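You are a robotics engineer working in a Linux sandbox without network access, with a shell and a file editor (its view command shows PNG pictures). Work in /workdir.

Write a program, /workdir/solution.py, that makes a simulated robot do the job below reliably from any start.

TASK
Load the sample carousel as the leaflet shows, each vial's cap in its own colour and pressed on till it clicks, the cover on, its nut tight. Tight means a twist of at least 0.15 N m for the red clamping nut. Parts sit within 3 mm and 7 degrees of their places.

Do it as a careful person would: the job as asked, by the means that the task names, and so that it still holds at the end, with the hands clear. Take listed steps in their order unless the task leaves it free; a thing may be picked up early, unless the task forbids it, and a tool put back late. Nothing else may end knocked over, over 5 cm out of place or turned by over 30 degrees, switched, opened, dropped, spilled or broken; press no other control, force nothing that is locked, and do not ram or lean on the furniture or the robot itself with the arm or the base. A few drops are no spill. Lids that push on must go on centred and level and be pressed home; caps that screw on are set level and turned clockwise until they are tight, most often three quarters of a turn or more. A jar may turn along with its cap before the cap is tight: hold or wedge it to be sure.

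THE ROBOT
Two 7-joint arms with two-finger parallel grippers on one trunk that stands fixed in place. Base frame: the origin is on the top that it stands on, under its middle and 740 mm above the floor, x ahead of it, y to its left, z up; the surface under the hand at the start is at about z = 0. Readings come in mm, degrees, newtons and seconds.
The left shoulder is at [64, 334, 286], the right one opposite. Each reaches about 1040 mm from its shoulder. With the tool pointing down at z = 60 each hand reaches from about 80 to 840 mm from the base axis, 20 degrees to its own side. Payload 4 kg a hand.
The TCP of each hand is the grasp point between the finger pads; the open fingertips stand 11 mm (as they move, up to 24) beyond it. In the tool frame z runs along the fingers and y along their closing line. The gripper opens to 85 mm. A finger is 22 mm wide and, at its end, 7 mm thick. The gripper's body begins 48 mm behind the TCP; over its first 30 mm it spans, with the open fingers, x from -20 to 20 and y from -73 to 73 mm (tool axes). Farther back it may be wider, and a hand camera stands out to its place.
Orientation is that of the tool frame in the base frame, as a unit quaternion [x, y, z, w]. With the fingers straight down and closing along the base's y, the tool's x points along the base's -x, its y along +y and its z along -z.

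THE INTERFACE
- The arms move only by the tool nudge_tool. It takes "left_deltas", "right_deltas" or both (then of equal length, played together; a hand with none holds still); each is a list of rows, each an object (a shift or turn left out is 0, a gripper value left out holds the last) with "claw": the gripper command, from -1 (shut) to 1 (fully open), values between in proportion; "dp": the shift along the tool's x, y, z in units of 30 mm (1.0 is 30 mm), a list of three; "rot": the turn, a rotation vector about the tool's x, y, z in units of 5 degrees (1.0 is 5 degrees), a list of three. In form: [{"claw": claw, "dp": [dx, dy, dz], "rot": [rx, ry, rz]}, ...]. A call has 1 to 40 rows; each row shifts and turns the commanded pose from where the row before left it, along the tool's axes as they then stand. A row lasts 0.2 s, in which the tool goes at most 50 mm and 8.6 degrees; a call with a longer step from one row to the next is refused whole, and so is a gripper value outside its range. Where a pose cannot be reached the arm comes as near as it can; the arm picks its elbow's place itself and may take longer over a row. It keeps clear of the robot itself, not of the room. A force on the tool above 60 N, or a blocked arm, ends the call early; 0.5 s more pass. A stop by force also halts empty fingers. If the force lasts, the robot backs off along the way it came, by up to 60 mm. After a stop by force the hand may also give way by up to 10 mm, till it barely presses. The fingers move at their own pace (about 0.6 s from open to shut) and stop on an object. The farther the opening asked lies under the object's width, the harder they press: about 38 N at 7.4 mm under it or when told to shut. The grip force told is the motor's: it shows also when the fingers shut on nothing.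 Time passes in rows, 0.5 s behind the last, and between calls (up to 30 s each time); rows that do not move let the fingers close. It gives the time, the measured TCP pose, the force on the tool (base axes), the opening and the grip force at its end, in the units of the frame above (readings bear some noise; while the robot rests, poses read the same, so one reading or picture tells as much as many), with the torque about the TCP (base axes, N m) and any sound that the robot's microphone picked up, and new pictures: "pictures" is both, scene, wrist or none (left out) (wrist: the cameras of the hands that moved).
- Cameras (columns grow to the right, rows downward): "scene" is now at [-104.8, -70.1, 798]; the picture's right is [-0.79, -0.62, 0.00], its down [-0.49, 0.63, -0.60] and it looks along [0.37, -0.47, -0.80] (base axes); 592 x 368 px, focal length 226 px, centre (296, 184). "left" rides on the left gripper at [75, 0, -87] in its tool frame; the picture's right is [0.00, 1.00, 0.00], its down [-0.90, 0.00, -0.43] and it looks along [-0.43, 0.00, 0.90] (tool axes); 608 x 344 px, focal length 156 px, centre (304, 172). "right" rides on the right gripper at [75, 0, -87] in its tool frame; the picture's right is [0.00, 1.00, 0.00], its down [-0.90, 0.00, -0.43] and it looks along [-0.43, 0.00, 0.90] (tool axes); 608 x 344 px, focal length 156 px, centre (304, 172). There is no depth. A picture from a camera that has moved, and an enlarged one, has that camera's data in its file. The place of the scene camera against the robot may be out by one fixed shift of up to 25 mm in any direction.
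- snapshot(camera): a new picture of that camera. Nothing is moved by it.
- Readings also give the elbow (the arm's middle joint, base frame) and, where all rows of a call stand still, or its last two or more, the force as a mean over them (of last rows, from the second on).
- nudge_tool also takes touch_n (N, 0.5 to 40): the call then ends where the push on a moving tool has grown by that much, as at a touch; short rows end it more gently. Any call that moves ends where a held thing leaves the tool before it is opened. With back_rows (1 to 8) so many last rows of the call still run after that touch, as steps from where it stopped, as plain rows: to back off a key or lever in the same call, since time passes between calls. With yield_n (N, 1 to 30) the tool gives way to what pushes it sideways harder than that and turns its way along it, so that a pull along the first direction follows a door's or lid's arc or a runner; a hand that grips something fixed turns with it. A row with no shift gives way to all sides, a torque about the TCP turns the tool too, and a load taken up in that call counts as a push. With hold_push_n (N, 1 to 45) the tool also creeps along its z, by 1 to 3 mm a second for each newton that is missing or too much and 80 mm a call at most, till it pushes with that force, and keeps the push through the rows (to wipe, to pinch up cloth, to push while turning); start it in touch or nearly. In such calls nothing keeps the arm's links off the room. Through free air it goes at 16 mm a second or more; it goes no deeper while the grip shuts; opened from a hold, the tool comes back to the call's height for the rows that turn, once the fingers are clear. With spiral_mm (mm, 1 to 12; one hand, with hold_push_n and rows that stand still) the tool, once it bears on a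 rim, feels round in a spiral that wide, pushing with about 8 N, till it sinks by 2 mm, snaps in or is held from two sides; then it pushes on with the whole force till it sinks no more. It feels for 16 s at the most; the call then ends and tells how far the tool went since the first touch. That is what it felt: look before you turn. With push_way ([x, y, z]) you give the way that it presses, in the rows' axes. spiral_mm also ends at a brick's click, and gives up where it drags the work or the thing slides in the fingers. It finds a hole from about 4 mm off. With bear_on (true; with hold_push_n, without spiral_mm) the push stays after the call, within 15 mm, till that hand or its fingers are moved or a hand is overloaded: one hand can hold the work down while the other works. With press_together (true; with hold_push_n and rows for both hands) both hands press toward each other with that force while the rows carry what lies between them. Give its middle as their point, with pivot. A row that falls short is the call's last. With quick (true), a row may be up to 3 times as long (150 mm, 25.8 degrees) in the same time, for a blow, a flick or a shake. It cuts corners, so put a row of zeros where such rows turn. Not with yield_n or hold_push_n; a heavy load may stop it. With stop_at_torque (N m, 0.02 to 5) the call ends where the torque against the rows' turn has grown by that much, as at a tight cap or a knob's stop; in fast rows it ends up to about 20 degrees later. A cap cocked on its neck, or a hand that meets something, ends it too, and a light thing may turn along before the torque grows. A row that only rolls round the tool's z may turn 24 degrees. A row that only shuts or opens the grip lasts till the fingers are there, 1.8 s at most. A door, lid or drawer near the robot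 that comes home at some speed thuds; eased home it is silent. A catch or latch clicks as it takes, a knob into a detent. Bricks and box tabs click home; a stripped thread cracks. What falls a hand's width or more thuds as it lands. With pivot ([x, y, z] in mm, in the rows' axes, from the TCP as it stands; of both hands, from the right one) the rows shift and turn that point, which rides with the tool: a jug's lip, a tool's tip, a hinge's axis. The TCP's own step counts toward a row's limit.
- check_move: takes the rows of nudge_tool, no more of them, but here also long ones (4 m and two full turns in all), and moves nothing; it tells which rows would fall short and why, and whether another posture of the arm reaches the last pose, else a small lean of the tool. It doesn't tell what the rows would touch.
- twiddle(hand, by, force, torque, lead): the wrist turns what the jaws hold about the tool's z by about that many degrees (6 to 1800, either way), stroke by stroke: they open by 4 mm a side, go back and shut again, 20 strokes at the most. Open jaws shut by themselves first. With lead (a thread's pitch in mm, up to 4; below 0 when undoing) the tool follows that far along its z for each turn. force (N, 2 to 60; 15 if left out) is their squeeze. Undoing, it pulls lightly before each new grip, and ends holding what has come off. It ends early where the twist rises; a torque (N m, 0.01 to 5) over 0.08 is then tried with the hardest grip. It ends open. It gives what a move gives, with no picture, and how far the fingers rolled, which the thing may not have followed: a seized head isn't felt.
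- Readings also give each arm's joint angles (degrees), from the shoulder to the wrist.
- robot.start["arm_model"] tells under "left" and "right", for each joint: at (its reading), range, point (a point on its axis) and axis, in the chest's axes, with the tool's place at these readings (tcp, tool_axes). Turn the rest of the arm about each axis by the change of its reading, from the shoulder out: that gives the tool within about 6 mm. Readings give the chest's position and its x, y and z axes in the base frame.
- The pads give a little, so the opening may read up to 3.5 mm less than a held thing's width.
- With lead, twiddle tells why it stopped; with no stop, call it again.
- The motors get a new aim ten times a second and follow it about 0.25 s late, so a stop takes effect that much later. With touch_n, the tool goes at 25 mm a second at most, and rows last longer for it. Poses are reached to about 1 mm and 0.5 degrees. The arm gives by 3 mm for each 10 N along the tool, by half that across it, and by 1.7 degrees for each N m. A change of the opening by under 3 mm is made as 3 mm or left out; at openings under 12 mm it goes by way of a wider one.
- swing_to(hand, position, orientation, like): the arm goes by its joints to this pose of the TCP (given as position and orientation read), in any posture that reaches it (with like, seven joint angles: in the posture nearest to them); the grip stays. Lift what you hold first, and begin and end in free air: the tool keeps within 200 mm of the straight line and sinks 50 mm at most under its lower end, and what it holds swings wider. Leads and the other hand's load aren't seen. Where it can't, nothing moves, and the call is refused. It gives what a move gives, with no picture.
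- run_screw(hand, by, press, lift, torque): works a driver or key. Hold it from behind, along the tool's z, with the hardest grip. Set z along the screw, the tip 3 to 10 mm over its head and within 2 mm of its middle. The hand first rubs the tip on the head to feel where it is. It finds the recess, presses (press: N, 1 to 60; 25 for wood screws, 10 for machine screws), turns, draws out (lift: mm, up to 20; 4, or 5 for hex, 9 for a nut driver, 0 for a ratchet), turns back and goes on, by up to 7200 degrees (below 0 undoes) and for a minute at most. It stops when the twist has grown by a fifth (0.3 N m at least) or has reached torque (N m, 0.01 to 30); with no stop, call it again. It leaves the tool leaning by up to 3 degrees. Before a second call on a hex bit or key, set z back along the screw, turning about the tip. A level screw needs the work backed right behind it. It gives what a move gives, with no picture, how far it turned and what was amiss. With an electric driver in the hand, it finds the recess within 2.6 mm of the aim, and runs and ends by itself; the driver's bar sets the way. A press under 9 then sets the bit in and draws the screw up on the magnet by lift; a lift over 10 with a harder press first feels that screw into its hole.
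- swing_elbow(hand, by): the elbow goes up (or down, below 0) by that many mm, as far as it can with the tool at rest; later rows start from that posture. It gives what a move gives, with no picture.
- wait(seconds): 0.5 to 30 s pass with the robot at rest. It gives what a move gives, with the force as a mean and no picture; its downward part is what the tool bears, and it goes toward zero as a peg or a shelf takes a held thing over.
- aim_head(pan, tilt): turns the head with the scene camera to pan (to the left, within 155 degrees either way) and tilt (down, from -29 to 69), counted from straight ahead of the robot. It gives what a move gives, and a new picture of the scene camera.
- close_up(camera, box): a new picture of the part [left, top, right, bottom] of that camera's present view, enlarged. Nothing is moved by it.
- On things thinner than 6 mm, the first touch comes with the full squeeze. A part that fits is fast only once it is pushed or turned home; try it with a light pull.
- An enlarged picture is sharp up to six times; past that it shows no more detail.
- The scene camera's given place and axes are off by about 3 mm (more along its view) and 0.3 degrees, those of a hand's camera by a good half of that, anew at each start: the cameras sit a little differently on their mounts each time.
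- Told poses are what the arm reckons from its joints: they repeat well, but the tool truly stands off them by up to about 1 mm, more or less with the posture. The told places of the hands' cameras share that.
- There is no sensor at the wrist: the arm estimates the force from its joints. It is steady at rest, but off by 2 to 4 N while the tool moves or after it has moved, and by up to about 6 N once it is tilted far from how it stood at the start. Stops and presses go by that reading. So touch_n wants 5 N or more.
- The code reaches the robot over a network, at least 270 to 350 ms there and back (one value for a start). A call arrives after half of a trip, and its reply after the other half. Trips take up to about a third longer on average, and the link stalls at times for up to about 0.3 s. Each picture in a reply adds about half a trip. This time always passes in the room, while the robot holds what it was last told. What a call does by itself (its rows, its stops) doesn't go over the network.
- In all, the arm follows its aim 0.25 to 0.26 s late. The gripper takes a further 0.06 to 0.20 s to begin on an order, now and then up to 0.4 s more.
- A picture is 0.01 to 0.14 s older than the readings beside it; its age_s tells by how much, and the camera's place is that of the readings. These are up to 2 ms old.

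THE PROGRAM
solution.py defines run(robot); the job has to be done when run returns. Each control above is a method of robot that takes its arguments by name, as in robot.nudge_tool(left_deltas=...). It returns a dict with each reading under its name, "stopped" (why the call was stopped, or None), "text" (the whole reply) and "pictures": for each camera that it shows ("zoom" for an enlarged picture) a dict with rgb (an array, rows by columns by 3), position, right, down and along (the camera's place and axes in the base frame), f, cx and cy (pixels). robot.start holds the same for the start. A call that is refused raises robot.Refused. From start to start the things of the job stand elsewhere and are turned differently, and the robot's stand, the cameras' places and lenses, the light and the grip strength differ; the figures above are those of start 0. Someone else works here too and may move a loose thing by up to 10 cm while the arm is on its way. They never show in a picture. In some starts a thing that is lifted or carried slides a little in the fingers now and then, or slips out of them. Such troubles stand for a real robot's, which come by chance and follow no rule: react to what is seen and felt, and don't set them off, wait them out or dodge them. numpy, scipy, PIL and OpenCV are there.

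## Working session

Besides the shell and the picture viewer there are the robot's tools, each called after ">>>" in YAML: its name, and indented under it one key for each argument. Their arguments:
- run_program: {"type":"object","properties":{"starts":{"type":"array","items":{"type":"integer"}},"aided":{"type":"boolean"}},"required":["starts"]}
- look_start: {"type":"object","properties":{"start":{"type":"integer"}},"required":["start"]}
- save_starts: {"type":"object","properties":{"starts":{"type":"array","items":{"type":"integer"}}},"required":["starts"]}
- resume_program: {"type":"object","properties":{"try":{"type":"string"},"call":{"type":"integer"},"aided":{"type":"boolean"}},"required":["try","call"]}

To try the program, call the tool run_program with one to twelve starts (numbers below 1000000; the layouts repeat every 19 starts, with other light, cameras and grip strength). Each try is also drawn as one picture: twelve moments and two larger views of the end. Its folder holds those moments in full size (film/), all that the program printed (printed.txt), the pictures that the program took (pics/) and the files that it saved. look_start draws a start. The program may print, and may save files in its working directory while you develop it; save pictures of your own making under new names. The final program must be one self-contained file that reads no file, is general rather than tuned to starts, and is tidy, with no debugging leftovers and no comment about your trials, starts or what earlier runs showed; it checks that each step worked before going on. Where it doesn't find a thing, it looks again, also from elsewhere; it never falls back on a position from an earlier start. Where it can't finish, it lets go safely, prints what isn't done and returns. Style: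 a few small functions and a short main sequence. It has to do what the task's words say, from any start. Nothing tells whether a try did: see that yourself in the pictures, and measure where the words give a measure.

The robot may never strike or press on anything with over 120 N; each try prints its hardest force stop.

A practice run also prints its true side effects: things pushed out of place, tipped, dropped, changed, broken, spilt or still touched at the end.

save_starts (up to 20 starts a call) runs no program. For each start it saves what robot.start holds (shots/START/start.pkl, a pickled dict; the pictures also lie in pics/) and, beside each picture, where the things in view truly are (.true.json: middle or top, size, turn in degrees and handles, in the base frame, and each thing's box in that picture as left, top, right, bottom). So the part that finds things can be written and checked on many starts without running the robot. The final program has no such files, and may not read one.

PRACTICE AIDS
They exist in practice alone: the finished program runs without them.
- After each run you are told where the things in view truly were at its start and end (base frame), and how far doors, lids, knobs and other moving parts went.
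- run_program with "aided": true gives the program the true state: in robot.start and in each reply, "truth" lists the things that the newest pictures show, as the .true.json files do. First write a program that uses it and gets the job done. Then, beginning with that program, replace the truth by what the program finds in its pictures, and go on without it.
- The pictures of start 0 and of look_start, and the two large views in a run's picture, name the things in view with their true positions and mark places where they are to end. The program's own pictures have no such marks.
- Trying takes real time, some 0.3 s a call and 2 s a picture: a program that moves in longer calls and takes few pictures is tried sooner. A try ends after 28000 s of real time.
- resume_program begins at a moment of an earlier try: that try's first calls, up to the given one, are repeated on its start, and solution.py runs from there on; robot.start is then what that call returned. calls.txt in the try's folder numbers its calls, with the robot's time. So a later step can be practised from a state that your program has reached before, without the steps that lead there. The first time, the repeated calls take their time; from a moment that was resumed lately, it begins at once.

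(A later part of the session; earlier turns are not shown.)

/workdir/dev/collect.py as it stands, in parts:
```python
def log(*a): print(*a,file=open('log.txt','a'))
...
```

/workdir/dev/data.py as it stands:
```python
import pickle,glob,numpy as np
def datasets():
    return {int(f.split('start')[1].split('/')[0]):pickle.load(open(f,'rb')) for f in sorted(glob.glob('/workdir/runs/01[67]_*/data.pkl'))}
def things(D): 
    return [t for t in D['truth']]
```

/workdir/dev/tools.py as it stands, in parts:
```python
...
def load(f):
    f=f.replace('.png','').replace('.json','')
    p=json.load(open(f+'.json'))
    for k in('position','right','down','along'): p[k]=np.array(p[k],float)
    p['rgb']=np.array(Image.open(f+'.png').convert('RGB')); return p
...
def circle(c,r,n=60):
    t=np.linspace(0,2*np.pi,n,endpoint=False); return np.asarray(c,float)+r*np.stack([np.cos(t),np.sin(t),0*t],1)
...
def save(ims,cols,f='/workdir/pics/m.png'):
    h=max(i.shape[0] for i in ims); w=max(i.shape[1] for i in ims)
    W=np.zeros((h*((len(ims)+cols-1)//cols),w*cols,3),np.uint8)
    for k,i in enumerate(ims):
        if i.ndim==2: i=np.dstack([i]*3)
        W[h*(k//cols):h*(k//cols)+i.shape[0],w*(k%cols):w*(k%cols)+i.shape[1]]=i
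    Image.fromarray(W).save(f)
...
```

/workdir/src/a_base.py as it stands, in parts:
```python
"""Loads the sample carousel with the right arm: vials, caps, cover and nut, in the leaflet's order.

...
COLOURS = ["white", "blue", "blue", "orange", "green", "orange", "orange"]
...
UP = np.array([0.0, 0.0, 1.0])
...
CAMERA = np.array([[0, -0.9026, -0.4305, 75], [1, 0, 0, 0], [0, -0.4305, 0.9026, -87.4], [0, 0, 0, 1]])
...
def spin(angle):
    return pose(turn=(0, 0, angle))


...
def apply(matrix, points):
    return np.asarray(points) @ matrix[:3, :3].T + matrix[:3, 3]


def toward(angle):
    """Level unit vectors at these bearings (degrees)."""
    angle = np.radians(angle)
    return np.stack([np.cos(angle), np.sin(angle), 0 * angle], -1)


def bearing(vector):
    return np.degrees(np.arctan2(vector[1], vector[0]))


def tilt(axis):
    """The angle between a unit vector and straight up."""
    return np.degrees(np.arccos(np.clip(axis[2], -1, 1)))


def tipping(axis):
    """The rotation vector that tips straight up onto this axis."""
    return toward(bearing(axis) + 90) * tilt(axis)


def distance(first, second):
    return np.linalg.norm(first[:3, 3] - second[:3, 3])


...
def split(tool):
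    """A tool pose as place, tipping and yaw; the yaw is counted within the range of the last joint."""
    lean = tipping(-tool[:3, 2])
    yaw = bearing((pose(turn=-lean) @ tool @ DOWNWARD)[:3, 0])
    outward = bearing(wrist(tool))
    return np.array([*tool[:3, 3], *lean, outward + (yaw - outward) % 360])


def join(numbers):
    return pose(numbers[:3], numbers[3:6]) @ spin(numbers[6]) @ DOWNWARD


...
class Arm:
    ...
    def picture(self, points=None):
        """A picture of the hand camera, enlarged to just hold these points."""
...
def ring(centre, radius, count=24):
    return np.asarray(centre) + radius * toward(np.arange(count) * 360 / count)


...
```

```bash
cd /workdir; cat > src/b_see.py <<'E'


# ---------------------------------------------------------------- pictures

# Tints are (log red/green, log blue/green), counted from the bench's own tint.
STRONG_TINTS = {"blue": (-0.3, 0.57), "green": (-0.48, -0.42), "orange": (0.62, -0.52), "red": (1.0, 0.05),
                "amber": (0.35, -0.45)}
PALE_TINTS = {"white": (0.11, 0.04), "grey": (0.04, 0.12), "bench": (0.0, 0.0)}


@dataclass
class Camera:
    """What is learnt about the hand camera: its offset from the told pose, and how it shows the bench."""
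    offset: np.ndarray = field(default_factory=pose)
    bench: np.ndarray = field(default_factory=lambda: np.zeros(3))


class View:
    """A picture, held as tint and log brightness, with the pose it was taken from."""

    def __init__(self, picture, camera):
        self.camera, self.f = camera, picture["f"]
        self.centre = np.array([picture["cx"], picture["cy"]]) - 0.5
        self.told = np.eye(4)
        self.told[:3] = np.transpose([picture[key] for key in ("right", "down", "along", "position")])
        logs = np.log(cv2.GaussianBlur(picture["rgb"].astype(np.float32), (0, 0), 0.6) + 4)
        self.shades = logs @ np.float32([[1, 0, 1 / 3], [-1, -1, 1 / 3], [0, 1, 1 / 3]])

    @property
    def pose(self):
        return self.told @ self.camera.offset

    def sample(self, points):
        """The shades seen at a two-dimensional array of points; not a number outside the picture."""
        seen = apply(np.linalg.inv(self.pose), points)
        pixels = np.float32(self.f * seen[..., :2] / np.maximum(seen[..., 2:], 1e-3) + self.centre)
        shades = cv2.remap(self.shades, pixels, None, cv2.INTER_LINEAR, borderValue=(np.nan,) * 3)
        return shades - np.float32(self.camera.bench)


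def likeness(shades, colour):
    """How much each shade looks like the colour, from 0 to 1."""
    a, b, light = np.moveaxis(shades, -1, 0)
    if colour in STRONG_TINTS:
        p, q = STRONG_TINTS[colour]
        return np.clip((a * p + b * q - 1.3 * abs(a * q - b * p)) / (p * p + q * q) * 1.4, 0, 1)
    if colour == "dark":
        return np.clip(-0.5 - 2.5 * light, 0, 1) * np.exp(-(np.hypot(a - 0.09, b - 0.09) / 0.16) ** 4)
    p, q = PALE_TINTS[colour]
    return np.exp(-(np.hypot(a - p, b - q) / 0.065) ** 3) * np.clip(4.2 + 3 * light, 0, 1)


# ---------------------------------------------------------------- shapes

@dataclass(frozen=True)
class Kind:
    """A round part: the radius that is gripped, its height, the coloured band, and a spot on its top."""
    name: str
    radius: float
    height: float
    band: tuple
    spot: float = 0

    def outline(self, eye):
        """Lines that run counter-clockwise round the coloured face, as seen from the eye."""
        low, high = self.band
        half = np.degrees(np.arccos(min(1, self.radius / np.hypot(*eye[:2]))))
        left, right = bearing(eye) - half, bearing(eye) + half
        solid = self.name != "vial"
        lines = [arc(self.radius, low, left, right - 360 * (solid and eye[2] < low)),
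                 arc(self.radius, high, right, left + 360 * (solid and eye[2] > high))]
        steps = int((high - low) * np.hypot(*eye[:2]) / np.linalg.norm(eye) / 1.5) + 2
        lines += [np.linspace(lines[i][-1], lines[1 - i][0], steps) for i in (0, 1)]
        if self.spot and eye[2] > self.height:
            lines.append(arc(self.spot, self.height, 360, 0, 1.5))
        return lines

    def surface(self):
        """Points all over the part."""
        heights = np.linspace(0, self.height, int(self.height / 2))
        points = [ring(UP * z, self.radius, 40) for z in heights]
        return np.vstack(points + [ring(UP * z, r, 30) for r in np.arange(1, self.radius, 2) for z in (0, self.height)])


def arc(radius, z, start, end, step=2.0, centre=(0, 0, 0)):
    count = int(np.radians(abs(end - start)) * radius / step) + 2
    return radius * toward(np.linspace(start, end, count)) + UP * z + centre


def rectangle(left, front, right, back, z):
    corners = [(left, front, z), (right, front, z), (right, back, z), (left, back, z)]
    return [np.linspace(corners[i - 1], corners[i], 24)[1:-1] for i in range(4)]


class Carousel:
    name, radius, top, floor, tip = "carousel", 72, 24, 7.5, 99
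    holes = 52 * toward(45 * np.arange(8))

    def outline(self, eye):
        rims = [arc(11.8, self.top, 0, 360, 4, hole) for hole in self.holes]
        return rims + [arc(self.radius, self.top, 0, 360, 6), arc(11.8, 63.5, 0, 360, 3), arc(3.1, self.tip, 0, 360)]

    def surface(self):
        steps = [(self.radius, self.top), (12, 64), (4, self.tip)]
        return np.vstack([ring(UP * z, r, 240) for radius, z in steps for r in np.arange(radius, 0, -1.5)])


class Tray:
    name = "tray"
    rack, plate = (-88, 0, 88, 88, 20), (-88, -88, 88, 88, 6)
    holes = [(x, y, 0) for x in (-66, -22, 22, 66) for y in (22, 66)]

    def outline(self, eye):
        rims = [arc(12, 20, 0, 360, 6, hole) for hole in self.holes]
        return rims + rectangle(*self.rack) + rectangle(*self.plate)

    def surface(self):
        return np.vstack([np.mgrid[left:right + 1, front:back + 1, z:z + 1].reshape(3, -1).T
                          for left, front, right, back, z in (self.rack, self.plate)])


VIAL = Kind("vial", 11, 47, (4, 33))
CAP = Kind("cap", 12.5, 12, (0.3, 11.3), 4.5)
COVER = Kind("cover", 17, 34, (16, 33.5), 4.5)
NUT = Kind("nut", 16, 16, (0.5, 14.5))
CAROUSEL, TRAY = Carousel(), Tray()


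@dataclass(eq=False)
class Thing:
    kind: object
    colour: str
    pose: np.ndarray
    score: float = 0

    @property
    def name(self):
        return self.kind.name if self.kind not in (VIAL, CAP) else f"{self.colour} {self.kind.name}"

    @property
    def middle(self):
        return apply(self.pose, UP * self.kind.height / 2)


# ---------------------------------------------------------------- fitting shapes to pictures

FREE = (30, 30, 30, 40, 40, 1)
LEVEL = (30, 30, 0.01, 0.01, 0.01, 30)


def edges(thing, view, reach):
    """Outline points, the way across the outline at each, how far off an edge lies, its clearness and blur."""
    eye = view.pose[:3, 3]
    lines = [apply(thing.pose, line) for line in thing.kind.outline(apply(np.linalg.inv(thing.pose), eye))]
    points = np.vstack([(line[1:] + line[:-1]) / 2 for line in lines])
    across = np.cross(points - eye, np.vstack([np.diff(line, axis=0) for line in lines]))
    across /= np.linalg.norm(across, axis=1, keepdims=True) + 1e-9
    pixel = abs((thing.pose[:3, 3] - eye) @ view.pose[:3, 2]) / view.f
    step = max(reach / 14, 0.6 * pixel)
    offsets = step * np.arange(-int(reach / step) - 5, int(reach / step) + 6)
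    shades = view.sample(points[:, None] + offsets[:, None] * across[:, None])
    seen = ~np.isnan(shades).any((1, 2))
    points, across, shades = points[seen], across[seen], shades[seen]
    slope = ndimage.gaussian_filter1d(shades * (1, 1, 0.3), 1.2, axis=1, order=1)
    strength = np.linalg.norm(slope, axis=2)
    if thing.colour:
        like = ndimage.uniform_filter1d(likeness(shades, thing.colour), 3, axis=1)
        fitting = np.roll(like, 3, 1) * (1.1 - np.roll(like, -3, 1))
    else:
        fitting = np.ones_like(strength)
    peaks = (strength >= np.roll(strength, 1, 1)) & (strength > np.roll(strength, -1, 1))
    merit = np.sqrt(strength) * fitting * peaks * np.exp(-0.7 * (offsets / reach) ** 2)
    each, best = np.arange(len(points)), merit[:, 4:-4].argmax(1) + 4
    before, at, after = (strength[each, best + i] for i in (-1, 0, 1))
    between = np.clip((after - before) / (2 * (2 * at - before - after) + 1e-9), -0.5, 0.5)
    clear = np.minimum(at / 0.012, 1) ** 2 * np.minimum(fitting[each, best] * 2.5, 1) * peaks[each, best]
    return points, across, offsets[best] + step * between, clear, np.full(len(points), 0.12 + 0.5 * pixel)


def fit(thing, views, slack=FREE, reach=6, calibrate=False):
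    """The thing moved so that its outline lies on the edges in the views; its score is the share that does.

    Slack is how far it may plausibly be off, in x, y, z (mm) and about them (degrees). With calibrate
    the camera's offset is fitted too.
    """
    stiffness = 1 / np.array([*slack, *((3, 3, 3, 0.2, 0.2, 0.2) if calibrate else (1e-6,) * 6)]) ** 2
    total = np.zeros(12)
    for span in np.geomspace(reach, 1.5, 7):
        rows, found = [], []
        for view in views:
            points, across, *rest = edges(thing, view, span)
            own = np.radians(np.cross(points - thing.pose[:3, 3], across))
            eye = np.radians(np.cross(points - view.pose[:3, 3], across))
            rows.append(np.hstack([across, own, -across @ view.pose[:3, :3], -eye @ view.pose[:3, :3]]))
            found.append(rest)
        rows, (offsets, clear, blur) = np.vstack(rows), np.hstack(found)
        change = np.zeros(12)
        for width in (span, span / 3, span / 6, span / 6):
            weights = clear / (1 + ((offsets - rows @ change) / (blur + width)) ** 2) ** 2 / blur ** 2 / 4
            change = np.linalg.solve(rows.T * weights @ rows + np.diag(stiffness),
                                     rows.T @ (weights * offsets) - stiffness * total)
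        total += change
        origin = pose(thing.pose[:3, 3])
        thing = replace(thing, pose=origin @ pose(change[:3], change[3:6]) @ np.linalg.inv(origin) @ thing.pose)
        if calibrate:
            views[0].camera.offset = views[0].camera.offset @ pose(change[6:9], change[9:])
    hits = clear * (abs(offsets - rows @ change) < 0.2 + 1.3 * blur)
    return replace(thing, score=hits.sum() / max(len(hits), 40))
E
cat > dev/lib.py <<'E'
import sys,glob,json,pickle; sys.path.insert(0,'/workdir/dev')
exec(''.join(open(f).read() for f in sorted(glob.glob('/workdir/src/*.py'))))
from data import *
import tools
from tools import save
np.set_printoptions(suppress=True,precision=2,linewidth=170)
def mkview(p,cam):
    v=View(p,cam); v.rgb=p['rgb']; return v
def bench_of(pics):
    out=[]
    for p in pics:
        s=View(p,Camera()).shades; m=(s[...,0]<-.02)&(s[...,1]<-.02)&(s[...,0]>-.3)&(s[...,1]>-.35)&(s[...,2]>4.3); out.append(s[m])
    return np.median(np.vstack(out),0)
def pix(v,P):
    s=apply(np.linalg.inv(v.pose),P); return v.f*s[...,:2]/s[...,2:]+v.centre
def show(v,things,k=1,img=None,col=(255,0,255)):
    im=cv2.resize(v.rgb,None,fx=k,fy=k,interpolation=cv2.INTER_CUBIC) if img is None else img
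    for t in things:
        for l in t.kind.outline(apply(np.linalg.inv(t.pose),v.pose[:3,3])):
            for u,w in (pix(v,apply(t.pose,l))+.5)*k:
                if abs(u)<1e4 and abs(w)<1e4: cv2.circle(im,(int(u),int(w)),1 if k>1 else 0,col,-1)
    return im
def true_carousel(D):
    t=[t for t in D['truth'] if t['name']=='sample carousel'][0]; a=t['yaw']-90
    return Thing(CAROUSEL,None,pose(np.array([*t['centre'][:2],0])-5.9*toward(a))@spin(a))
def calibrated(D):
    cam=Camera(); cam.bench=bench_of(D['survey']); V=[mkview(p,cam) for p in D['car']]
    c=fit(true_carousel(D),V,LEVEL,5,True); return cam,fit(c,V,LEVEL,2,True)
E
cat > /tmp/a.py <<'E'
exec(open('/workdir/dev/lib.py').read())
import time
for s,D in datasets().items():
    t0=time.time(); cam,c=calibrated(D); t=true_carousel(D)
    V=[mkview(p,cam) for p in D['car']]
    single=[fit(c,[v],LEVEL,2) for v in V]
    print(s,round(c.score,2),(c.pose-t.pose)[:2,3],round(bearing(c.pose[:3,0])-bearing(t.pose[:3,0]),2),(CAMERA@cam.offset)[:3,3]-CAMERA[:3,3],Rotation.from_matrix(cam.offset[:3,:3]).as_rotvec(degrees=True),[round(distance(x.pose,c.pose),2).item() for x in single],round(time.time()-t0,2))
D=datasets()[32]; cam,c=calibrated(D)
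tr=Thing(TRAY,None,pose([375,-450,0])@spin(-45)); V=[mkview(p,cam) for p in D['survey']]; tr=fit(tr,V,LEVEL,8); print(tr)
save([show(v,[c,tr],1) for v in V]+[show(mkview(p,cam),[c]) for p in D['car'][:2]],3)
E
python3 /tmp/a.py
```

```text
19 0.97 [ 0.2  -0.48] 0.05 [0.13 0.57 0.47] [-0.09 -0.04 -0.  ] [0.03, 0.06, 0.09, 0.08] 0.39
22 0.99 [-0.05 -1.18] 0.33 [-2.24 -0.01  6.65] [-0.03 -0.02  0.  ] [0.21, 0.1, 0.02, 0.14] 0.39
24 0.98 [0.95 0.78] 0.21 [ 1.86  0.64 -2.88] [-0.12  0.15  0.07] [0.34, 0.18, 0.06, 0.26] 0.36
25 0.85 [-0.14  0.35] 0.18 [-0.4   2.17 -2.05] [0.17 0.   0.  ] [1.19, 0.18, 0.16, 0.45] 0.39
26 0.98 [ 0.48 -0.92] -0.4 [ 1.54  2.62 -1.85] [-0.08  0.04  0.02] [0.05, 0.06, 0.04, 0.02] 0.36
29 0.97 [-0.1  -0.02] 0.24 [-0.73  0.3  -1.37] [0.06 0.03 0.  ] [0.18, 0.03, 0.16, 0.29] 0.37
30 0.98 [ 0.33 -0.28] -0.05 [ 3.71  0.85 -0.5 ] [0.03 0.   0.01] [0.23, 0.13, 0.07, 0.13] 0.37
32 0.99 [0.03 0.34] -0.2 [-0.96  2.36  4.16] [ 0.08  0.   -0.03] [0.12, 0.13, 0.06, 0.04] 0.38
34 0.99 [0.1  0.48] 0.29 [-0.88 -1.41 -2.41] [ 0.09 -0.1  -0.04] [0.21, 0.2, 0.11, 0.1] 0.36
35 0.97 [ 0.32 -1.32] -0.22 [-0.53  0.51  2.07] [0.11 0.13 0.05] [0.04, 0.06, 0.15, 0.14] 0.39
37 0.98 [0.   0.73] -0.1 [ 1.58 -0.55 -0.41] [-0.12 -0.03 -0.01] [0.1, 0.06, 0.05, 0.09] 0.36
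Thing(kind=<__main__.Tray object at 0x7ff6a28f2f90>, colour=None, pose=array([[   0.71,    0.71,    0.  ,  377.62],
       [  -0.71,    0.71,    0.  , -449.43],
       [  -0.  ,   -0.  ,    1.  ,   -0.  ],
       [   0.  ,    0.  ,    0.  ,    1.  ]]), score=np.float64(0.6538107004310102))
```

View /workdir/pics/m.png

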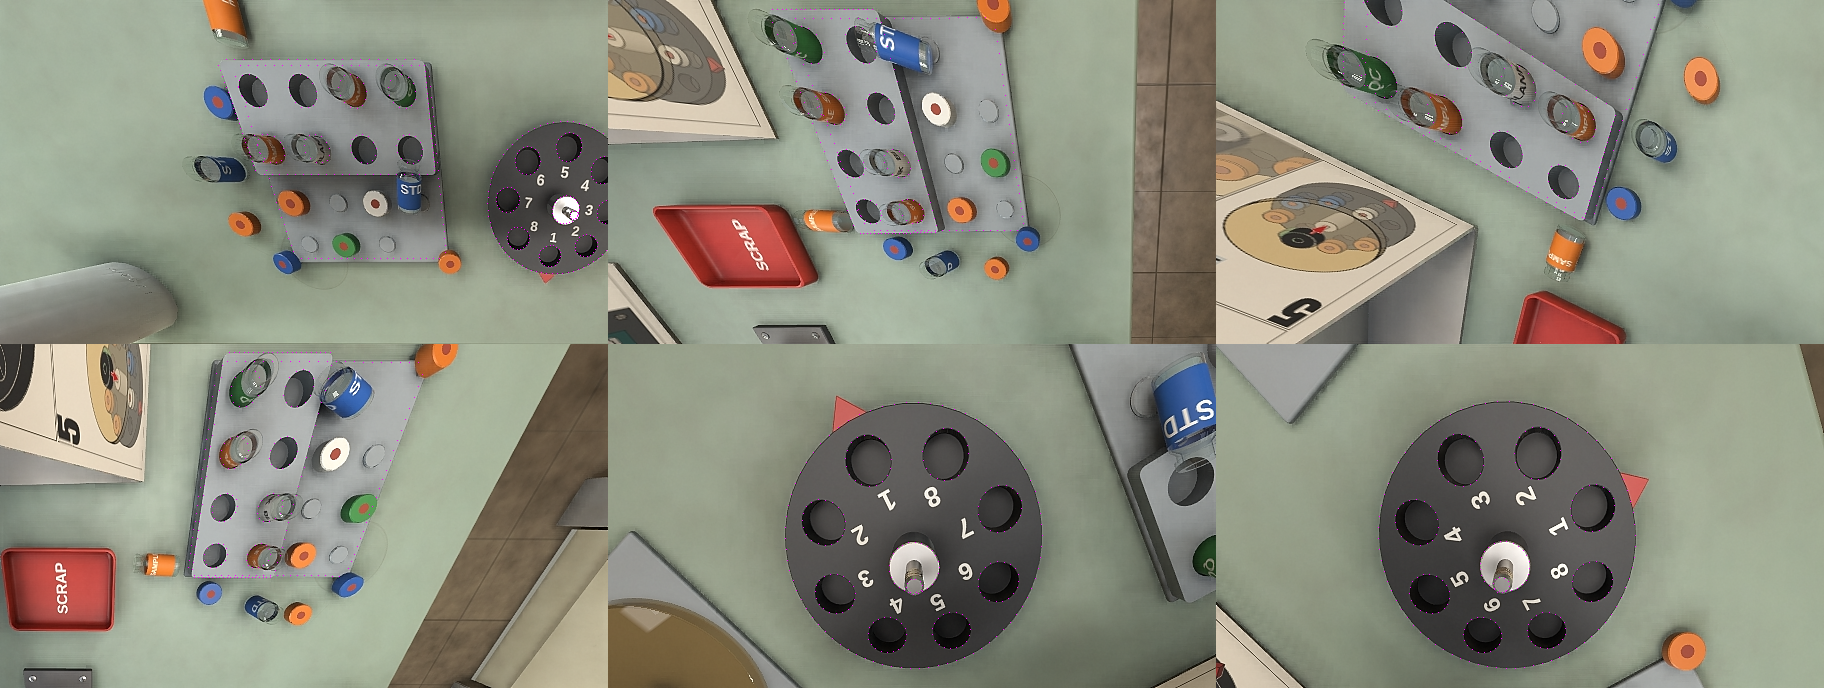

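```bash
cd /workdir; cat > /tmp/a.py <<'E'
exec(open('/workdir/dev/lib.py').read())
import collections
DS=datasets(); R=collections.defaultdict(list)
def lineoffs(t,V,reach,tag):
    for v in V:
        eye=apply(np.linalg.inv(t.pose),v.pose[:3,3])
        for i,l in enumerate(t.kind.outline(eye)):
            class K: 
                def outline(s,e): return [l]
            p,a,o,c,b=edges(Thing(K(),t.colour,t.pose),v,reach)
            R[tag,i]+=list(o[c>.7])
for s,D in DS.items():
    cam,c=calibrated(D); V=[mkview(p,cam) for p in D['survey']]
    w=[t for t in D['truth'] if 'green vial' in t['name'] or 'blue vial' in t['name']]
    c0={22:(342,-415),29:(298,-396),37:(378,-520)}.get(s,(378,-450))
    tr=fit(Thing(TRAY,None,pose([*c0,0])@spin(-45)),V,LEVEL,8); lineoffs(tr,V,4,'tray'); lineoffs(c,[mkview(p,cam) for p in D['car']],1.5,'car')
    for p in D['hover']:
        t=p['thing']; v=mkview(p,cam); col=t['name'].split()[0]
        if t['tilt']>2: continue
        K=VIAL if 'vial' in t['name'] else CAP
        z=6*round((t['centre'][2]-K.height/2)/6)
        f=fit(Thing(K,col,pose([*t['centre'][:2],z])),[v],LEVEL,3)
        if f.score>.5: lineoffs(f,[v],1.5,K.name)
    U=[t for t in D['truth'] if 'cover' in t['name']][0]; V=[mkview(p,cam) for p in D['cover']]
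    u=fit(Thing(COVER,'dark',pose([*U['centre'][:2],6])),V,LEVEL,4); lineoffs(u,V,2,'cover'); print(s,round(tr.score,2),tr.pose[:2,3],round(u.score,2),u.pose[:2,3]-U['centre'][:2])
for k,v in R.items(): print(k,len(v),np.round(np.percentile(v,[25,50,75]),2) if v else '')
D=DS[25]; cam,c=calibrated(D); save([show(mkview(p,cam),[c]) for p in D['car'][:2]]+[DS[19]['cover'][1]['rgb']],3)
E
python3 /tmp/a.py
```

```text
19 0.56 [ 377.8  -449.12] 0.82 [-0.36  0.15]
22 0.46 [ 342.12 -415.73] 0.7 [-0.55  0.18]
24 0.66 [ 377.93 -449.66] 0.89 [-0.46  1.97]
25 0.5 [ 375.89 -449.48] 0.84 [-2.46  1.92]
26 0.64 [ 378.63 -450.22] 0.88 [ 1.16 -0.56]
29 0.56 [ 299.52 -395.61] 0.83 [-0.79  0.34]
30 0.59 [ 378.4  -449.86] 0.85 [0.52 0.33]
32 0.65 [ 377.62 -449.43] 0.82 [-0.08  0.19]
34 0.65 [ 377.7  -449.86] 0.85 [0.2  0.27]
35 0.59 [ 379.67 -453.94] 0.85 [-0.33 -1.08]
37 0.6 [ 377.64 -519.25] 0.89 [-0.02  1.68]
('tray', 0) 518 [-0.91 -0.22  0.44]
('tray', 1) 521 [-1.05 -0.28  0.49]
('tray', 2) 466 [-0.55  0.2   0.91]
('tray', 3) 520 [-0.87 -0.17  0.52]
('tray', 4) 492 [-0.74 -0.06  0.61]
('tray', 5) 507 [-1.05 -0.19  0.54]
('tray', 6) 487 [-0.7  -0.16  0.46]
('tray', 7) 512 [-1.08 -0.21  0.59]
('tray', 8) 894 [-0.13  0.17  0.46]
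('tray', 9) 793 [-0.28  0.09  0.54]
('tray', 10) 591 [0.02 0.29 0.52]
('tray', 11) 863 [-0.11  0.25  0.7 ]
('tray', 12) 824 [0.31 1.54 2.43]
('tray', 13) 547 [2.02 3.18 3.99]
('tray', 14) 534 [-1.04  1.11  1.8 ]
('tray', 15) 690 [-2.23 -0.07  3.45]
('car', 0) 828 [-0.18 -0.01  0.16]
('car', 1) 828 [-0.15 -0.01  0.17]
('car', 2) 825 [-0.12  0.02  0.17]
('car', 3) 835 [-0.15 -0.    0.13]
('car', 4) 833 [-0.18 -0.02  0.09]
('car', 5) 832 [-0.19 -0.04  0.07]
('car', 6) 834 [-0.22 -0.06  0.07]
('car', 7) 836 [-0.19 -0.03  0.11]
('car', 8) 3344 [-0.11  0.    0.12]
('car', 9) 1095 [0.23 0.37 0.5 ]
('car', 10) 437 [-0.05  0.24  0.7 ]
('vial', 0) 82 [-1.16 -0.31 -0.07]
('vial', 1) 127 [-0.1  -0.    0.17]
('vial', 2) 58 [0.06 0.23 0.32]
('vial', 3) 45 [0.19 0.3  0.45]
('cap', 0) 282 [0.02 0.08 0.14]
('cap', 1) 458 [0.02 0.07 0.14]
('cap', 2) 61 [-0.02  0.09  0.14]
('cap', 3) 58 [-0.4  -0.06  0.07]
('cap', 4) 399 [-0.08  0.01  0.1 ]
('cover', 0) 537 [-0.32 -0.17 -0.06]
('cover', 1) 661 [-0.43 -0.28 -0.15]
('cover', 2) 104 [-0.6  -0.47 -0.39]
('cover', 3) 104 [-0.53 -0.42 -0.3 ]
('cover', 4) 69 [0.1  0.34 0.76]
```

View /workdir/pics/m.png

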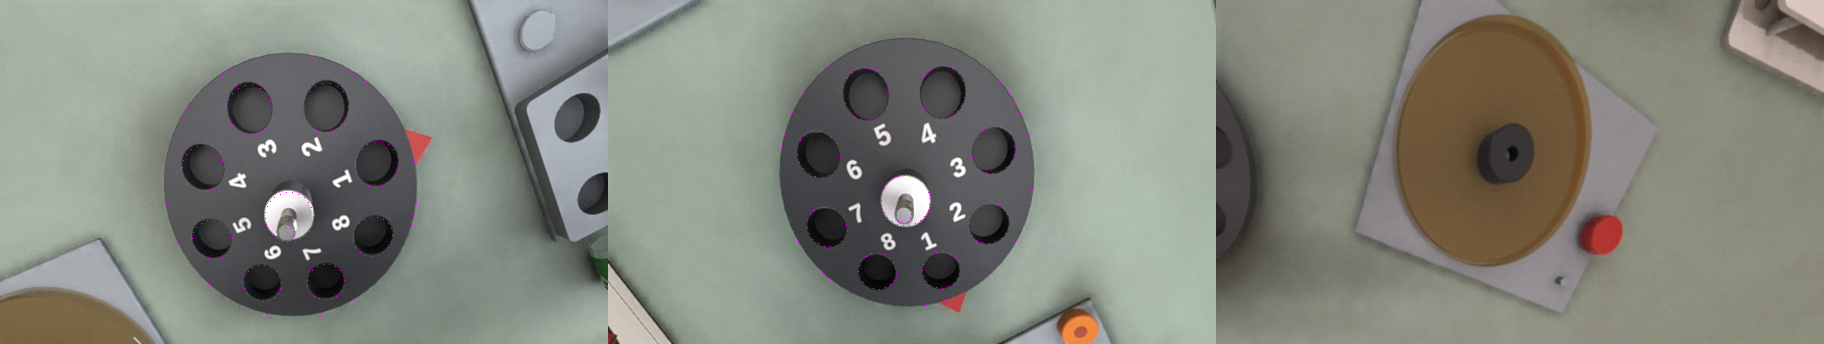

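```bash
cd /workdir; python3 - <<'E'
s=open('src/b_see.py').read()
s=s.replace('rack, plate = (-88, 0, 88, 88, 20), (-88, -88, 88, 88, 6)','rack, plate = (-88, 0, 88, 88, 20), (-90, -91, 90, 90, 6)')
s=s.replace('holes = [(x, y, 0) for x in (-66, -22, 22, 66) for y in (22, 66)]','holes = np.array([(x, y, 0) for x in (-66.6, -22.2, 22.2, 66.6) for y in (21.8, 66.2)])')
s=s.replace('name = "tray"','name, floor = "tray", 6')
s=s.replace('arc(11.8, 63.5, 0, 360, 3), arc(3.1','arc(12.1, 63.5, 0, 360, 3), arc(3.2')
s=s.replace('VIAL = Kind("vial", 11, 47, (4, 33))','VIAL = Kind("vial", 11.2, 47, (4, 33))\nSUNK_VIAL = replace(VIAL, band=(16.5, 33))')
s=s.replace('COVER = Kind("cover", 17,','COVER = Kind("cover", 16.6,')
s=s.replace('return self.kind.name if self.kind not in (VIAL, CAP) else f"{self.colour} {self.kind.name}"','return f"{self.colour} {self.kind.name}" if self.colour in COLOURS else self.kind.name')
open('src/b_see.py','w').write(s)
E
cat > src/c_find.py <<'E'


# ---------------------------------------------------------------- finding things

def grid(centre, span, cell):
    x, y = np.mgrid[-span:span:cell, -span:span:cell]
    return np.stack([x + centre[0], y + centre[1], 0.0 * x], -1)


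def seeds(views, colour, area, heights, size, count):
    """The places in an area where the views agree best on a patch of this colour, about so many cells wide."""
    layers = []
    for z in heights:
        votes = np.array([likeness(view.sample(area + UP * z), colour) for view in views])
        layers.append(np.nansum(votes, 0) / np.maximum(np.isfinite(votes).sum(0), len(views) / 2))
    near, wide = (ndimage.gaussian_filter(np.array(layers), (0, s, s)) for s in (size / 4, size))
    patch = (near - wide).max(0)
    peaks = np.argwhere((patch == ndimage.maximum_filter(patch, int(size))) & (patch > 0.06))
    peaks = sorted(peaks, key=lambda at: -patch[tuple(at)])[:count]
    return [area[i, j] + UP * heights[(near - wide)[:, i, j].argmax()] for i, j in peaks]


def sockets(holder):
    """The poses of vials that stand in the holes of the tray or the carousel."""
    return [pose(place) for place in apply(holder.pose, holder.kind.holes + UP * holder.kind.floor)]


def placed(kind, colour, middle, axis):
    """The thing with the middle of its coloured band at this place."""
    return Thing(kind, colour, pose(middle, tipping(axis)) @ pose(-UP * np.mean(kind.band)))


def right_way_round(vial, views):
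    """The vial with its mouth at the end where the label has its print."""
    def unevenness(heights):
        spreads = []
        for view in views:
            side = bearing(apply(np.linalg.inv(vial.pose), view.pose[:3, 3]))
            patch = np.array([arc(VIAL.radius, z, side - 60, side + 60, 0.5) for z in heights])
            spreads.append(abs(np.diff(view.sample(apply(vial.pose, patch))[..., 2], axis=0)).mean())
        return np.nansum(spreads)

    if unevenness(np.arange(20, 31, 0.7)) >= unevenness(37 - np.arange(20, 31, 0.7)):
        return vial
    return replace(vial, pose=vial.pose @ pose(UP * 37, (180, 0, 0)))


def identify(views, kinds, colour, seed, holes):
    """The kind and pose that explain the colour at the seed best: standing if that fits, else any way up."""
    def best(guesses, slack=FREE):
        return max((fit(guess, views, slack, 7) for guess in guesses), key=plausibility)

    def plausibility(thing):
        lowest = apply(thing.pose, thing.kind.surface())[:, 2].min()
        return thing.score - 0.05 * max(0, -2 - lowest) - 0.02 * max(0, lowest - 25)

    found = [best(Thing(kind, colour, pose([*seed[:2], 3])) for kind in kinds)]
    for hole in holes:
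        if VIAL in kinds and np.linalg.norm(hole[:2, 3] - seed[:2]) < 16:
            found.append(best([Thing(SUNK_VIAL, colour, hole)], (1, 1, 0.2, 0.5, 0.5, 1)))
    if max(map(plausibility, found)) < 0.72:
        middle = np.array([*seed[:2], max(seed[2], 12)])
        for kind in kinds:
            axes = toward(np.arange(0, 180, 30)) if kind is VIAL else [-UP, *toward(np.arange(0, 360, 45))]
            found.append(best(placed(kind, colour, middle, axis) for axis in axes))
    thing = max(found, key=plausibility)
    thing = replace(thing, score=plausibility(thing))
    return right_way_round(thing, views) if thing.kind is VIAL and thing.pose[2, 3] > 8 else thing


def find_parts(views, centre, span, holes):
    """All vials and caps round the centre."""
    found = []
    for colour in dict.fromkeys(COLOURS):
        for seed in seeds(views, colour, grid(centre, span, 3), range(3, 40, 4), 7, 2 * COLOURS.count(colour) + 4):
            found.append(identify(views, (CAP, VIAL), colour, seed, holes))
    parts = []
    for part in sorted(found, key=lambda part: -part.score):
        if part.score > 0.4 and all(np.linalg.norm(part.middle - other.middle) > 17 for other in parts):
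            parts.append(part)
    return parts
E
cat > dev/evalfind.py <<'E'
exec(open('/workdir/dev/lib.py').read())
import time
DS=datasets()
def ev(s):
    D=DS[s]; cam,c=calibrated(D); V=[mkview(p,cam) for p in D['survey']]; t0=time.time()
    c0={22:(342,-415),29:(298,-396),37:(378,-520)}.get(s,(378,-450))
    tr=fit(Thing(TRAY,None,pose([*c0,0])@spin(-45)),V,LEVEL,8)
    P=find_parts(V,tr.pose[:3,3],220,sockets(tr)); out=f'{s} tray {tr.score:.2f} {time.time()-t0:.0f}s '; used=set(); errs=[]
    for t in D['truth']:
        if 'vial' not in t['name'] and 'cap' not in t['name']: continue
        n=t['name'].replace('snap ',''); m=[p for p in P if p.name==n and np.linalg.norm(p.middle-t['centre'])<15]
        if not m: out+=f'\n   MISS {n} {t["centre"]} {t["tilt"]}'; continue
        p=m[0]; used.add(id(p)); e=p.middle-t['centre']; dt=tilt(p.pose[:3,2])-t['tilt']; errs.append([*e,dt,p.score])
        if np.linalg.norm(e)>2.3 or abs(dt)>5 or p.score<.55: out+=f'\n   off {n} {t["centre"]} tilt {t["tilt"]} {e} {dt:.0f} {p.score:.2f} {p.kind.band}'
    for p in P:
        if id(p) not in used: out+=f'\n   FALSE {p.name} {p.middle} {tilt(p.pose[:3,2]):.0f} {p.score:.2f}'
    return out+f'\n  mean {np.mean(errs,0)} sd {np.std(errs,0)}'
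if __name__=='__main__':
    from multiprocessing import Pool
    for o in Pool(2).map(ev,[int(a) for a in sys.argv[1:]] or list(DS)): print(o)
E
OMP_NUM_THREADS=1 OPENBLAS_NUM_THREADS=1 python3 dev/evalfind.py
```

```text
19 tray 0.61 14s 
   off white vial [377.0, -419.0, 30.0] tilt 0 [ 0.81  0.14 -0.49] 0 0.50 (16.5, 33)
   off blue vial [351.0, -285.0, 24.0] tilt 0 [ 1.78 -1.47  3.79] 6 0.50 (4, 33)
   MISS blue vial [408.0, -450.0, 30.0] 0
   off orange vial [346.0, -388.0, 30.0] tilt 0 [ 0.25  0.37 -0.55] 0 0.54 (16.5, 33)
   off green vial [472.0, -449.0, 30.0] tilt 0 [ 0.15 -0.2  -0.54] 0 0.48 (16.5, 33)
   off orange vial [249.0, -393.0, 24.0] tilt 0 [0.98 0.56 3.38] 6 0.54 (4, 33)
   off blue cap [259.0, -481.0, 6.0] tilt 0 [0.35 0.96 0.34] 6 0.82 (0.3, 11.3)
   off orange cap [312.0, -540.0, 6.0] tilt 0 [ 0.21  0.87 -0.14] 6 0.79 (0.3, 11.3)
   off orange cap [300.0, -443.0, 12.0] tilt 0 [0.83 0.58 0.18] 8 0.81 (0.3, 11.3)
   FALSE white cap [ 556.72 -403.51   30.49] 82 0.44
   FALSE white vial [ 586.67 -255.91   18.22] 74 0.42
  mean [0.56 0.16 0.46 3.65 0.67] sd [0.47 0.58 1.37 2.68 0.14]
22 tray 0.54 18s 
   off white vial [342.0, -384.0, 30.0] tilt 0 [-1.25 -0.8  -3.12] 177 0.50 (4, 33)
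   off blue vial [224.0, -352.0, 24.0] tilt 0 [-0.03 -1.14  0.5 ] 3 0.51 (4, 33)
   off blue vial [373.0, -415.0, 30.0] tilt 0 [ 0.18 -0.39 -2.02] 171 0.40 (4, 33)
   off green vial [436.0, -414.0, 30.0] tilt 0 [-1.6   0.28  8.51] 13 0.42 (4, 33)
   MISS orange vial [374.0, -351.0, 30.0] 0
   off orange vial [356.0, -502.0, 30.0] tilt 0 [ 2.26 -1.28  0.27] 3 0.56 (4, 33)
   off blue cap [308.0, -418.0, 12.0] tilt 0 [-0.21 -0.98 -1.72] 164 0.68 (0.3, 11.3)
   off orange cap [295.0, -517.0, 6.0] tilt 0 [ 0.5  -1.31 -0.76] 6 0.68 (0.3, 11.3)
   off orange cap [276.0, -387.0, 12.0] tilt 0 [ 0.14 -0.76 -1.65] 166 0.70 (0.3, 11.3)
   FALSE orange cap [ 252.52 -600.21   38.66] 59 0.45
  mean [-0.03 -0.86 -0.41 55.2   0.6 ] sd [ 1.07  0.43  2.74 76.28  0.11]
24 tray 0.72 14s 
   off blue vial [378.0, -356.0, 30.0] tilt 0 [ 0.72  0.15 -0.54] 0 0.45 (16.5, 33)
   off blue vial [408.0, -450.0, 30.0] tilt 0 [-1.98  1.5   8.78] 11 0.47 (4, 33)
   off orange vial [346.0, -388.0, 30.0] tilt 0 [ 0.05 -0.13 -0.52] 0 0.54 (16.5, 33)
   off green vial [516.0, -410.0, 11.0] tilt 90 [ 2.63 -0.7  -0.  ] 1 0.62 (4, 33)
   off orange vial [302.0, -359.0, 24.0] tilt 0 [ 0.35 -0.5   2.26] 3 0.67 (4, 33)
   off orange vial [441.0, -418.0, 30.0] tilt 0 [-0.06  0.02 -0.49] 0 0.50 (16.5, 33)
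   off orange cap [343.0, -515.0, 12.0] tilt 0 [ 0.48 -0.48 -0.11] 7 0.84 (0.3, 11.3)
   off orange cap [312.0, -422.0, 12.0] tilt 0 [0.39 0.07 0.3 ] 5 0.89 (0.3, 11.3)
   FALSE white vial [ 541.16 -294.03   10.39] 93 0.46
   FALSE orange cap [ 603.53 -381.3    25.7 ] 106 0.41
   FALSE orange cap [ 597.65 -300.31   35.93] 130 0.40
  mean [ 0.24 -0.03  0.8   2.59  0.73] sd [0.91 0.53 2.34 3.06 0.19]
25 tray 0.57 17s 
   off white vial [377.0, -419.0, 30.0] tilt 0 [-1.3  -0.74 -0.55] 0 0.46 (16.5, 33)
   MISS blue vial [378.0, -356.0, 30.0] 0
   off blue vial [408.0, -450.0, 30.0] tilt 0 [-1.36 -0.34 -0.5 ] 0 0.44 (16.5, 33)
   off orange vial [346.0, -388.0, 30.0] tilt 0 [-1.75  0.21 -0.52] 0 0.45 (16.5, 33)
   off green vial [510.0, -404.0, 11.0] tilt 90 [-0.34  2.83 -0.15] -2 0.57 (4, 33)
   off orange vial [409.0, -387.0, 30.0] tilt 0 [-1.18  0.39 -0.49] 0 0.40 (16.5, 33)
   off orange vial [282.0, -369.0, 24.0] tilt 0 [-1.8   0.07  2.4 ] 1 0.51 (4, 33)
   off white cap [350.0, -495.0, 12.0] tilt 0 [-0.75  0.36  0.35] 171 0.70 (0.3, 11.3)
   off blue cap [298.0, -526.0, 6.0] tilt 0 [-0.66  0.29  1.09] 168 0.72 (0.3, 11.3)
   off orange cap [380.0, -558.0, 12.0] tilt 0 [-1.32 -0.14  0.38] 177 0.64 (0.3, 11.3)
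   off green cap [247.0, -476.0, 6.0] tilt 0 [-1.1   0.39  1.37] 6 0.75 (0.3, 11.3)
   off orange cap [312.0, -422.0, 12.0] tilt 0 [-2.11  0.2   0.46] 171 0.70 (0.3, 11.3)
   FALSE white cap [ 583.4  -357.9    39.68] 112 0.46
   FALSE orange cap [ 598.28 -300.84   33.04] 130 0.44
   FALSE orange cap [ 601.25 -380.12   25.65] 106 0.44
  mean [-1.29  0.25  0.3  53.65  0.61] sd [ 0.49  0.81  0.85 78.62  0.14]
26 tray 0.67 10s 
   off white vial [377.0, -419.0, 30.0] tilt 0 [-0.5   0.36  7.79] 8 0.52 (4, 33)
   off blue vial [378.0, -356.0, 30.0] tilt 0 [ 1.37  0.04 -0.56] 0 0.50 (16.5, 33)
   off blue vial [408.0, -450.0, 30.0] tilt 0 [-1.03  0.8   8.87] 11 0.46 (4, 33)
   off orange vial [354.0, -319.0, 24.0] tilt 0 [ 1.7  -0.96  2.32] 5 0.57 (4, 33)
   off green vial [472.0, -449.0, 30.0] tilt 0 [ 1.09 -0.86 -0.51] 0 0.53 (16.5, 33)
   off orange vial [275.0, -371.0, 24.0] tilt 0 [ 1.69 -0.53  2.53] 2 0.65 (4, 33)
   off orange vial [441.0, -418.0, 30.0] tilt 0 [ 0.89 -0.68 -0.52] 0 0.54 (16.5, 33)
   off orange cap [343.0, -515.0, 12.0] tilt 0 [ 1.11 -1.03 -0.03] 8 0.83 (0.3, 11.3)
   off orange cap [312.0, -422.0, 12.0] tilt 0 [ 1.2  -0.44  0.2 ] 6 0.89 (0.3, 11.3)
   FALSE white cap [ 497.74 -346.75    9.92] 85 0.46
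  mean [ 0.87 -0.52  1.48  3.78  0.71] sd [0.74 0.53 2.95 3.34 0.19]
29 tray 0.65 9s 
   MISS white vial [282.0, -215.0, 24.0] 0
   off blue vial [299.0, -302.0, 30.0] tilt 0 [ 0.26  0.58 -0.55] 0 0.52 (16.5, 33)
   off blue vial [330.0, -396.0, 30.0] tilt 0 [-0.23  0.28 -0.56] 0 0.49 (16.5, 33)
   off orange vial [267.0, -335.0, 30.0] tilt 0 [ 0.02  1.13 -0.51] 0 0.55 (16.5, 33)
   off white cap [297.0, -430.0, 12.0] tilt 0 [-0.73  0.17  0.44] 177 0.75 (0.3, 11.3)
   off orange cap [246.0, -250.0, 6.0] tilt 0 [0.19 0.36 1.2 ] 6 0.83 (0.3, 11.3)
   FALSE orange cap [ 529.09 -335.31   33.37] 108 0.44
   FALSE white vial [ 509.45 -320.13   31.91] 102 0.40
  mean [-0.15  0.18  0.1  15.28  0.7 ] sd [ 0.38  0.49  0.74 46.68  0.14]
30 tray 0.61 11s 
   off white vial [377.0, -419.0, 30.0] tilt 0 [-0.04  0.09 -2.07] 173 0.51 (4, 33)
   off blue vial [425.0, -317.0, 11.0] tilt 90 [ 1.35  2.97 -0.54] 1 0.47 (4, 33)
   MISS blue vial [408.0, -450.0, 30.0] 0
   off orange vial [345.0, -309.0, 24.0] tilt 0 [-0.02 -1.05  2.79] 4 0.49 (4, 33)
   off green vial [472.0, -449.0, 30.0] tilt 0 [ 0.62  0.41 -0.57] 0 0.45 (16.5, 33)
   off orange vial [307.0, -333.0, 24.0] tilt 0 [ 0.36 -0.8   2.76] 3 0.52 (4, 33)
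   off orange vial [441.0, -418.0, 30.0] tilt 0 [ 0.06  0.37 -0.56] 0 0.51 (16.5, 33)
   off white cap [374.0, -484.0, 12.0] tilt 0 [ 0.66 -0.35 -0.43] 178 0.75 (0.3, 11.3)
   off blue cap [281.0, -453.0, 12.0] tilt 0 [ 0.34 -0.66 -0.02] 7 0.87 (0.3, 11.3)
   FALSE orange cap [ 603.82 -396.26   26.07] 107 0.44
  mean [ 0.57  0.07  0.02 28.86  0.66] sd [ 0.42  0.99  1.29 62.54  0.16]
32 tray 0.71 11s 
   off white vial [377.0, -419.0, 30.0] tilt 0 [-1.08 -0.07  7.29] 5 0.51 (4, 33)
   off orange vial [346.0, -388.0, 30.0] tilt 0 [ 0.07 -0.01 -0.5 ] 0 0.45 (16.5, 33)
   off green vial [471.0, -449.0, 30.0] tilt 0 [ 0.94 -0.04 -0.49] 0 0.49 (16.5, 33)
   MISS orange vial [412.0, -307.0, 11.0] 90
   off orange vial [441.0, -418.0, 30.0] tilt 0 [-1.24  0.93 -1.56] 168 0.48 (4, 33)
   off orange cap [378.0, -579.0, 10.0] tilt 18 [ 0.44  0.41 -1.94] 147 0.92 (0.3, 11.3)
   FALSE orange cap [ 629.96 -398.95   12.21] 53 0.54
   FALSE orange vial [ 605.92 -431.08   35.63] 121 0.53
   FALSE orange cap [ 409.53 -311.03   19.04] 112 0.48
   FALSE white cap [ 490.46 -344.6    12.2 ] 97 0.45
   FALSE white cap [ 566.24 -264.24   16.31] 94 0.42
  mean [ 0.06  0.39  0.12 25.72  0.76] sd [ 0.63  0.44  2.2  56.44  0.2 ]
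34 tray 0.71 11s 
   off white vial [377.0, -419.0, 30.0] tilt 0 [-1.38  0.69  7.73] 8 0.55 (4, 33)
   off blue vial [408.0, -450.0, 30.0] tilt 0 [-1.94  1.07  8.85] 11 0.47 (4, 33)
   off orange vial [305.0, -461.0, 30.0] tilt 0 [1.46 0.16 3.19] 4 0.61 (4, 33)
   off green vial [472.0, -449.0, 30.0] tilt 0 [ 0.15 -0.44 -0.5 ] 0 0.53 (16.5, 33)
   off orange vial [358.0, -308.0, 24.0] tilt 0 [ 0.29 -0.99  2.44] 4 0.65 (4, 33)
   off orange vial [441.0, -418.0, 30.0] tilt 0 [-0.06 -0.26 -0.5 ] 0 0.52 (16.5, 33)
  mean [ 0.05 -0.07  1.46  3.08  0.73] sd [0.83 0.66 3.01 2.91 0.19]
35 tray 0.66 8s 
   off white vial [378.0, -423.0, 30.0] tilt 0 [-1.42 -1.25  8.23] 8 0.48 (4, 33)
   off blue vial [378.0, -359.0, 30.0] tilt 0 [ 0.09 -0.58 -0.56] 0 0.50 (16.5, 33)
   off blue vial [410.0, -453.0, 30.0] tilt 0 [ 0.38 -0.7  -0.54] 0 0.47 (16.5, 33)
   off orange vial [247.0, -393.0, 24.0] tilt 0 [ 1.09 -1.09  3.91] 3 0.54 (4, 33)
   off green vial [473.0, -450.0, 30.0] tilt 0 [ 0.59 -0.6  -0.54] 0 0.50 (16.5, 33)
   off orange vial [337.0, -314.0, 24.0] tilt 0 [ 0.02 -0.89  3.21] 3 0.55 (4, 33)
   off blue cap [283.0, -459.0, 12.0] tilt 0 [ 0.21 -0.44  0.54] 6 0.88 (0.3, 11.3)
   off orange cap [358.0, -541.0, 12.0] tilt 0 [ 0.51 -0.21  0.45] 9 0.80 (0.3, 11.3)
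   off green cap [314.0, -489.0, 12.0] tilt 0 [ 1.1  -0.76  0.51] 8 0.86 (0.3, 11.3)
   off orange cap [313.0, -427.0, 12.0] tilt 0 [ 0.86 -0.61  0.42] 6 0.78 (0.3, 11.3)
   off orange cap [292.0, -366.0, 6.0] tilt 0 [ 0.67 -0.6   0.5 ] 9 0.77 (0.3, 11.3)
   FALSE white cap [ 529.54 -306.47   11.68] 88 0.50
   FALSE white cap [ 566.25 -271.55   16.27] 87 0.47
   FALSE orange cap [ 590.69 -315.98   34.18] 132 0.45
   FALSE orange cap [ 600.23 -388.45   29.54] 109 0.44
  mean [ 0.31 -0.72  1.2   4.08  0.66] sd [0.62 0.27 2.33 3.26 0.15]
37 tray 0.65 12s 
   MISS white vial [377.0, -490.0, 30.0] 0
   off blue vial [378.0, -426.0, 30.0] tilt 0 [-0.2   0.96 -0.57] 0 0.46 (16.5, 33)
   off blue vial [346.0, -364.0, 24.0] tilt 0 [0.11 0.9  3.11] 3 0.62 (4, 33)
   off orange vial [330.0, -541.0, 30.0] tilt 0 [0.7  0.44 3.07] 3 0.51 (4, 33)
   off green vial [472.0, -520.0, 30.0] tilt 0 [-0.15  1.88 -0.47] 0 0.52 (16.5, 33)
   off orange vial [409.0, -458.0, 30.0] tilt 0 [ 0.02  1.78 -0.52] 0 0.50 (16.5, 33)
   off orange vial [441.0, -489.0, 30.0] tilt 0 [-0.51  1.67 -0.49] 0 0.50 (16.5, 33)
   off white cap [280.0, -428.0, 6.0] tilt 0 [0.76 0.51 1.27] 6 0.67 (0.3, 11.3)
   off blue cap [281.0, -524.0, 12.0] tilt 0 [0.01 1.07 0.54] 6 0.84 (0.3, 11.3)
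   off orange cap [405.0, -586.0, 12.0] tilt 0 [0.36 1.19 0.34] 6 0.86 (0.3, 11.3)
   FALSE orange cap [ 618.18 -509.93   17.05] 85 0.69
   FALSE orange cap [ 618.5  -472.99   15.81] 91 0.51
   FALSE white cap [ 528.89 -464.26   35.11] 101 0.40
  mean [0.14 1.19 0.58 2.69 0.66] sd [0.42 0.44 1.19 2.14 0.15]
```

```bash
cd /workdir; cat > /tmp/a.py <<'E'
exec(open('/workdir/dev/lib.py').read())
DS=datasets(); ims=[]
def crop(v,t,half=30):
    u,w=pix(v,t.middle); k=5; im=show(v,[t],k); r=int(half*v.f/abs((t.middle-v.pose[:3,3])@v.pose[:3,2])*k*1.2)
    return cv2.resize(cv2.getRectSubPix(im,(2*r,2*r),(u*k,w*k)),(300,300),interpolation=cv2.INTER_AREA)
for s,i in ((34,6),(34,3),(25,3),(22,1)):
    D=DS[s]; cam,c=calibrated(D); V=[mkview(p,cam) for p in D['survey']]
    t=D['truth'][i]; th=Thing(VIAL,t['name'].split()[0],pose([*t['centre'][:2],t['foot_top_z'][0]]))
    ims+=[crop(v,th) for v in V]+[np.zeros((300,300,3),np.uint8)]*(4-len(V))
    for p in [p for p in D['hover'] if 'vial' in p['thing']['name']][:2]:
        t=p['thing']; th=Thing(VIAL,t['name'].split()[0],pose([*t['centre'][:2],t['foot_top_z'][0]])); ims.append(crop(mkview(p,cam),th,22))
save(ims,6)
E
python3 /tmp/a.py
```

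```text
(no output)
```

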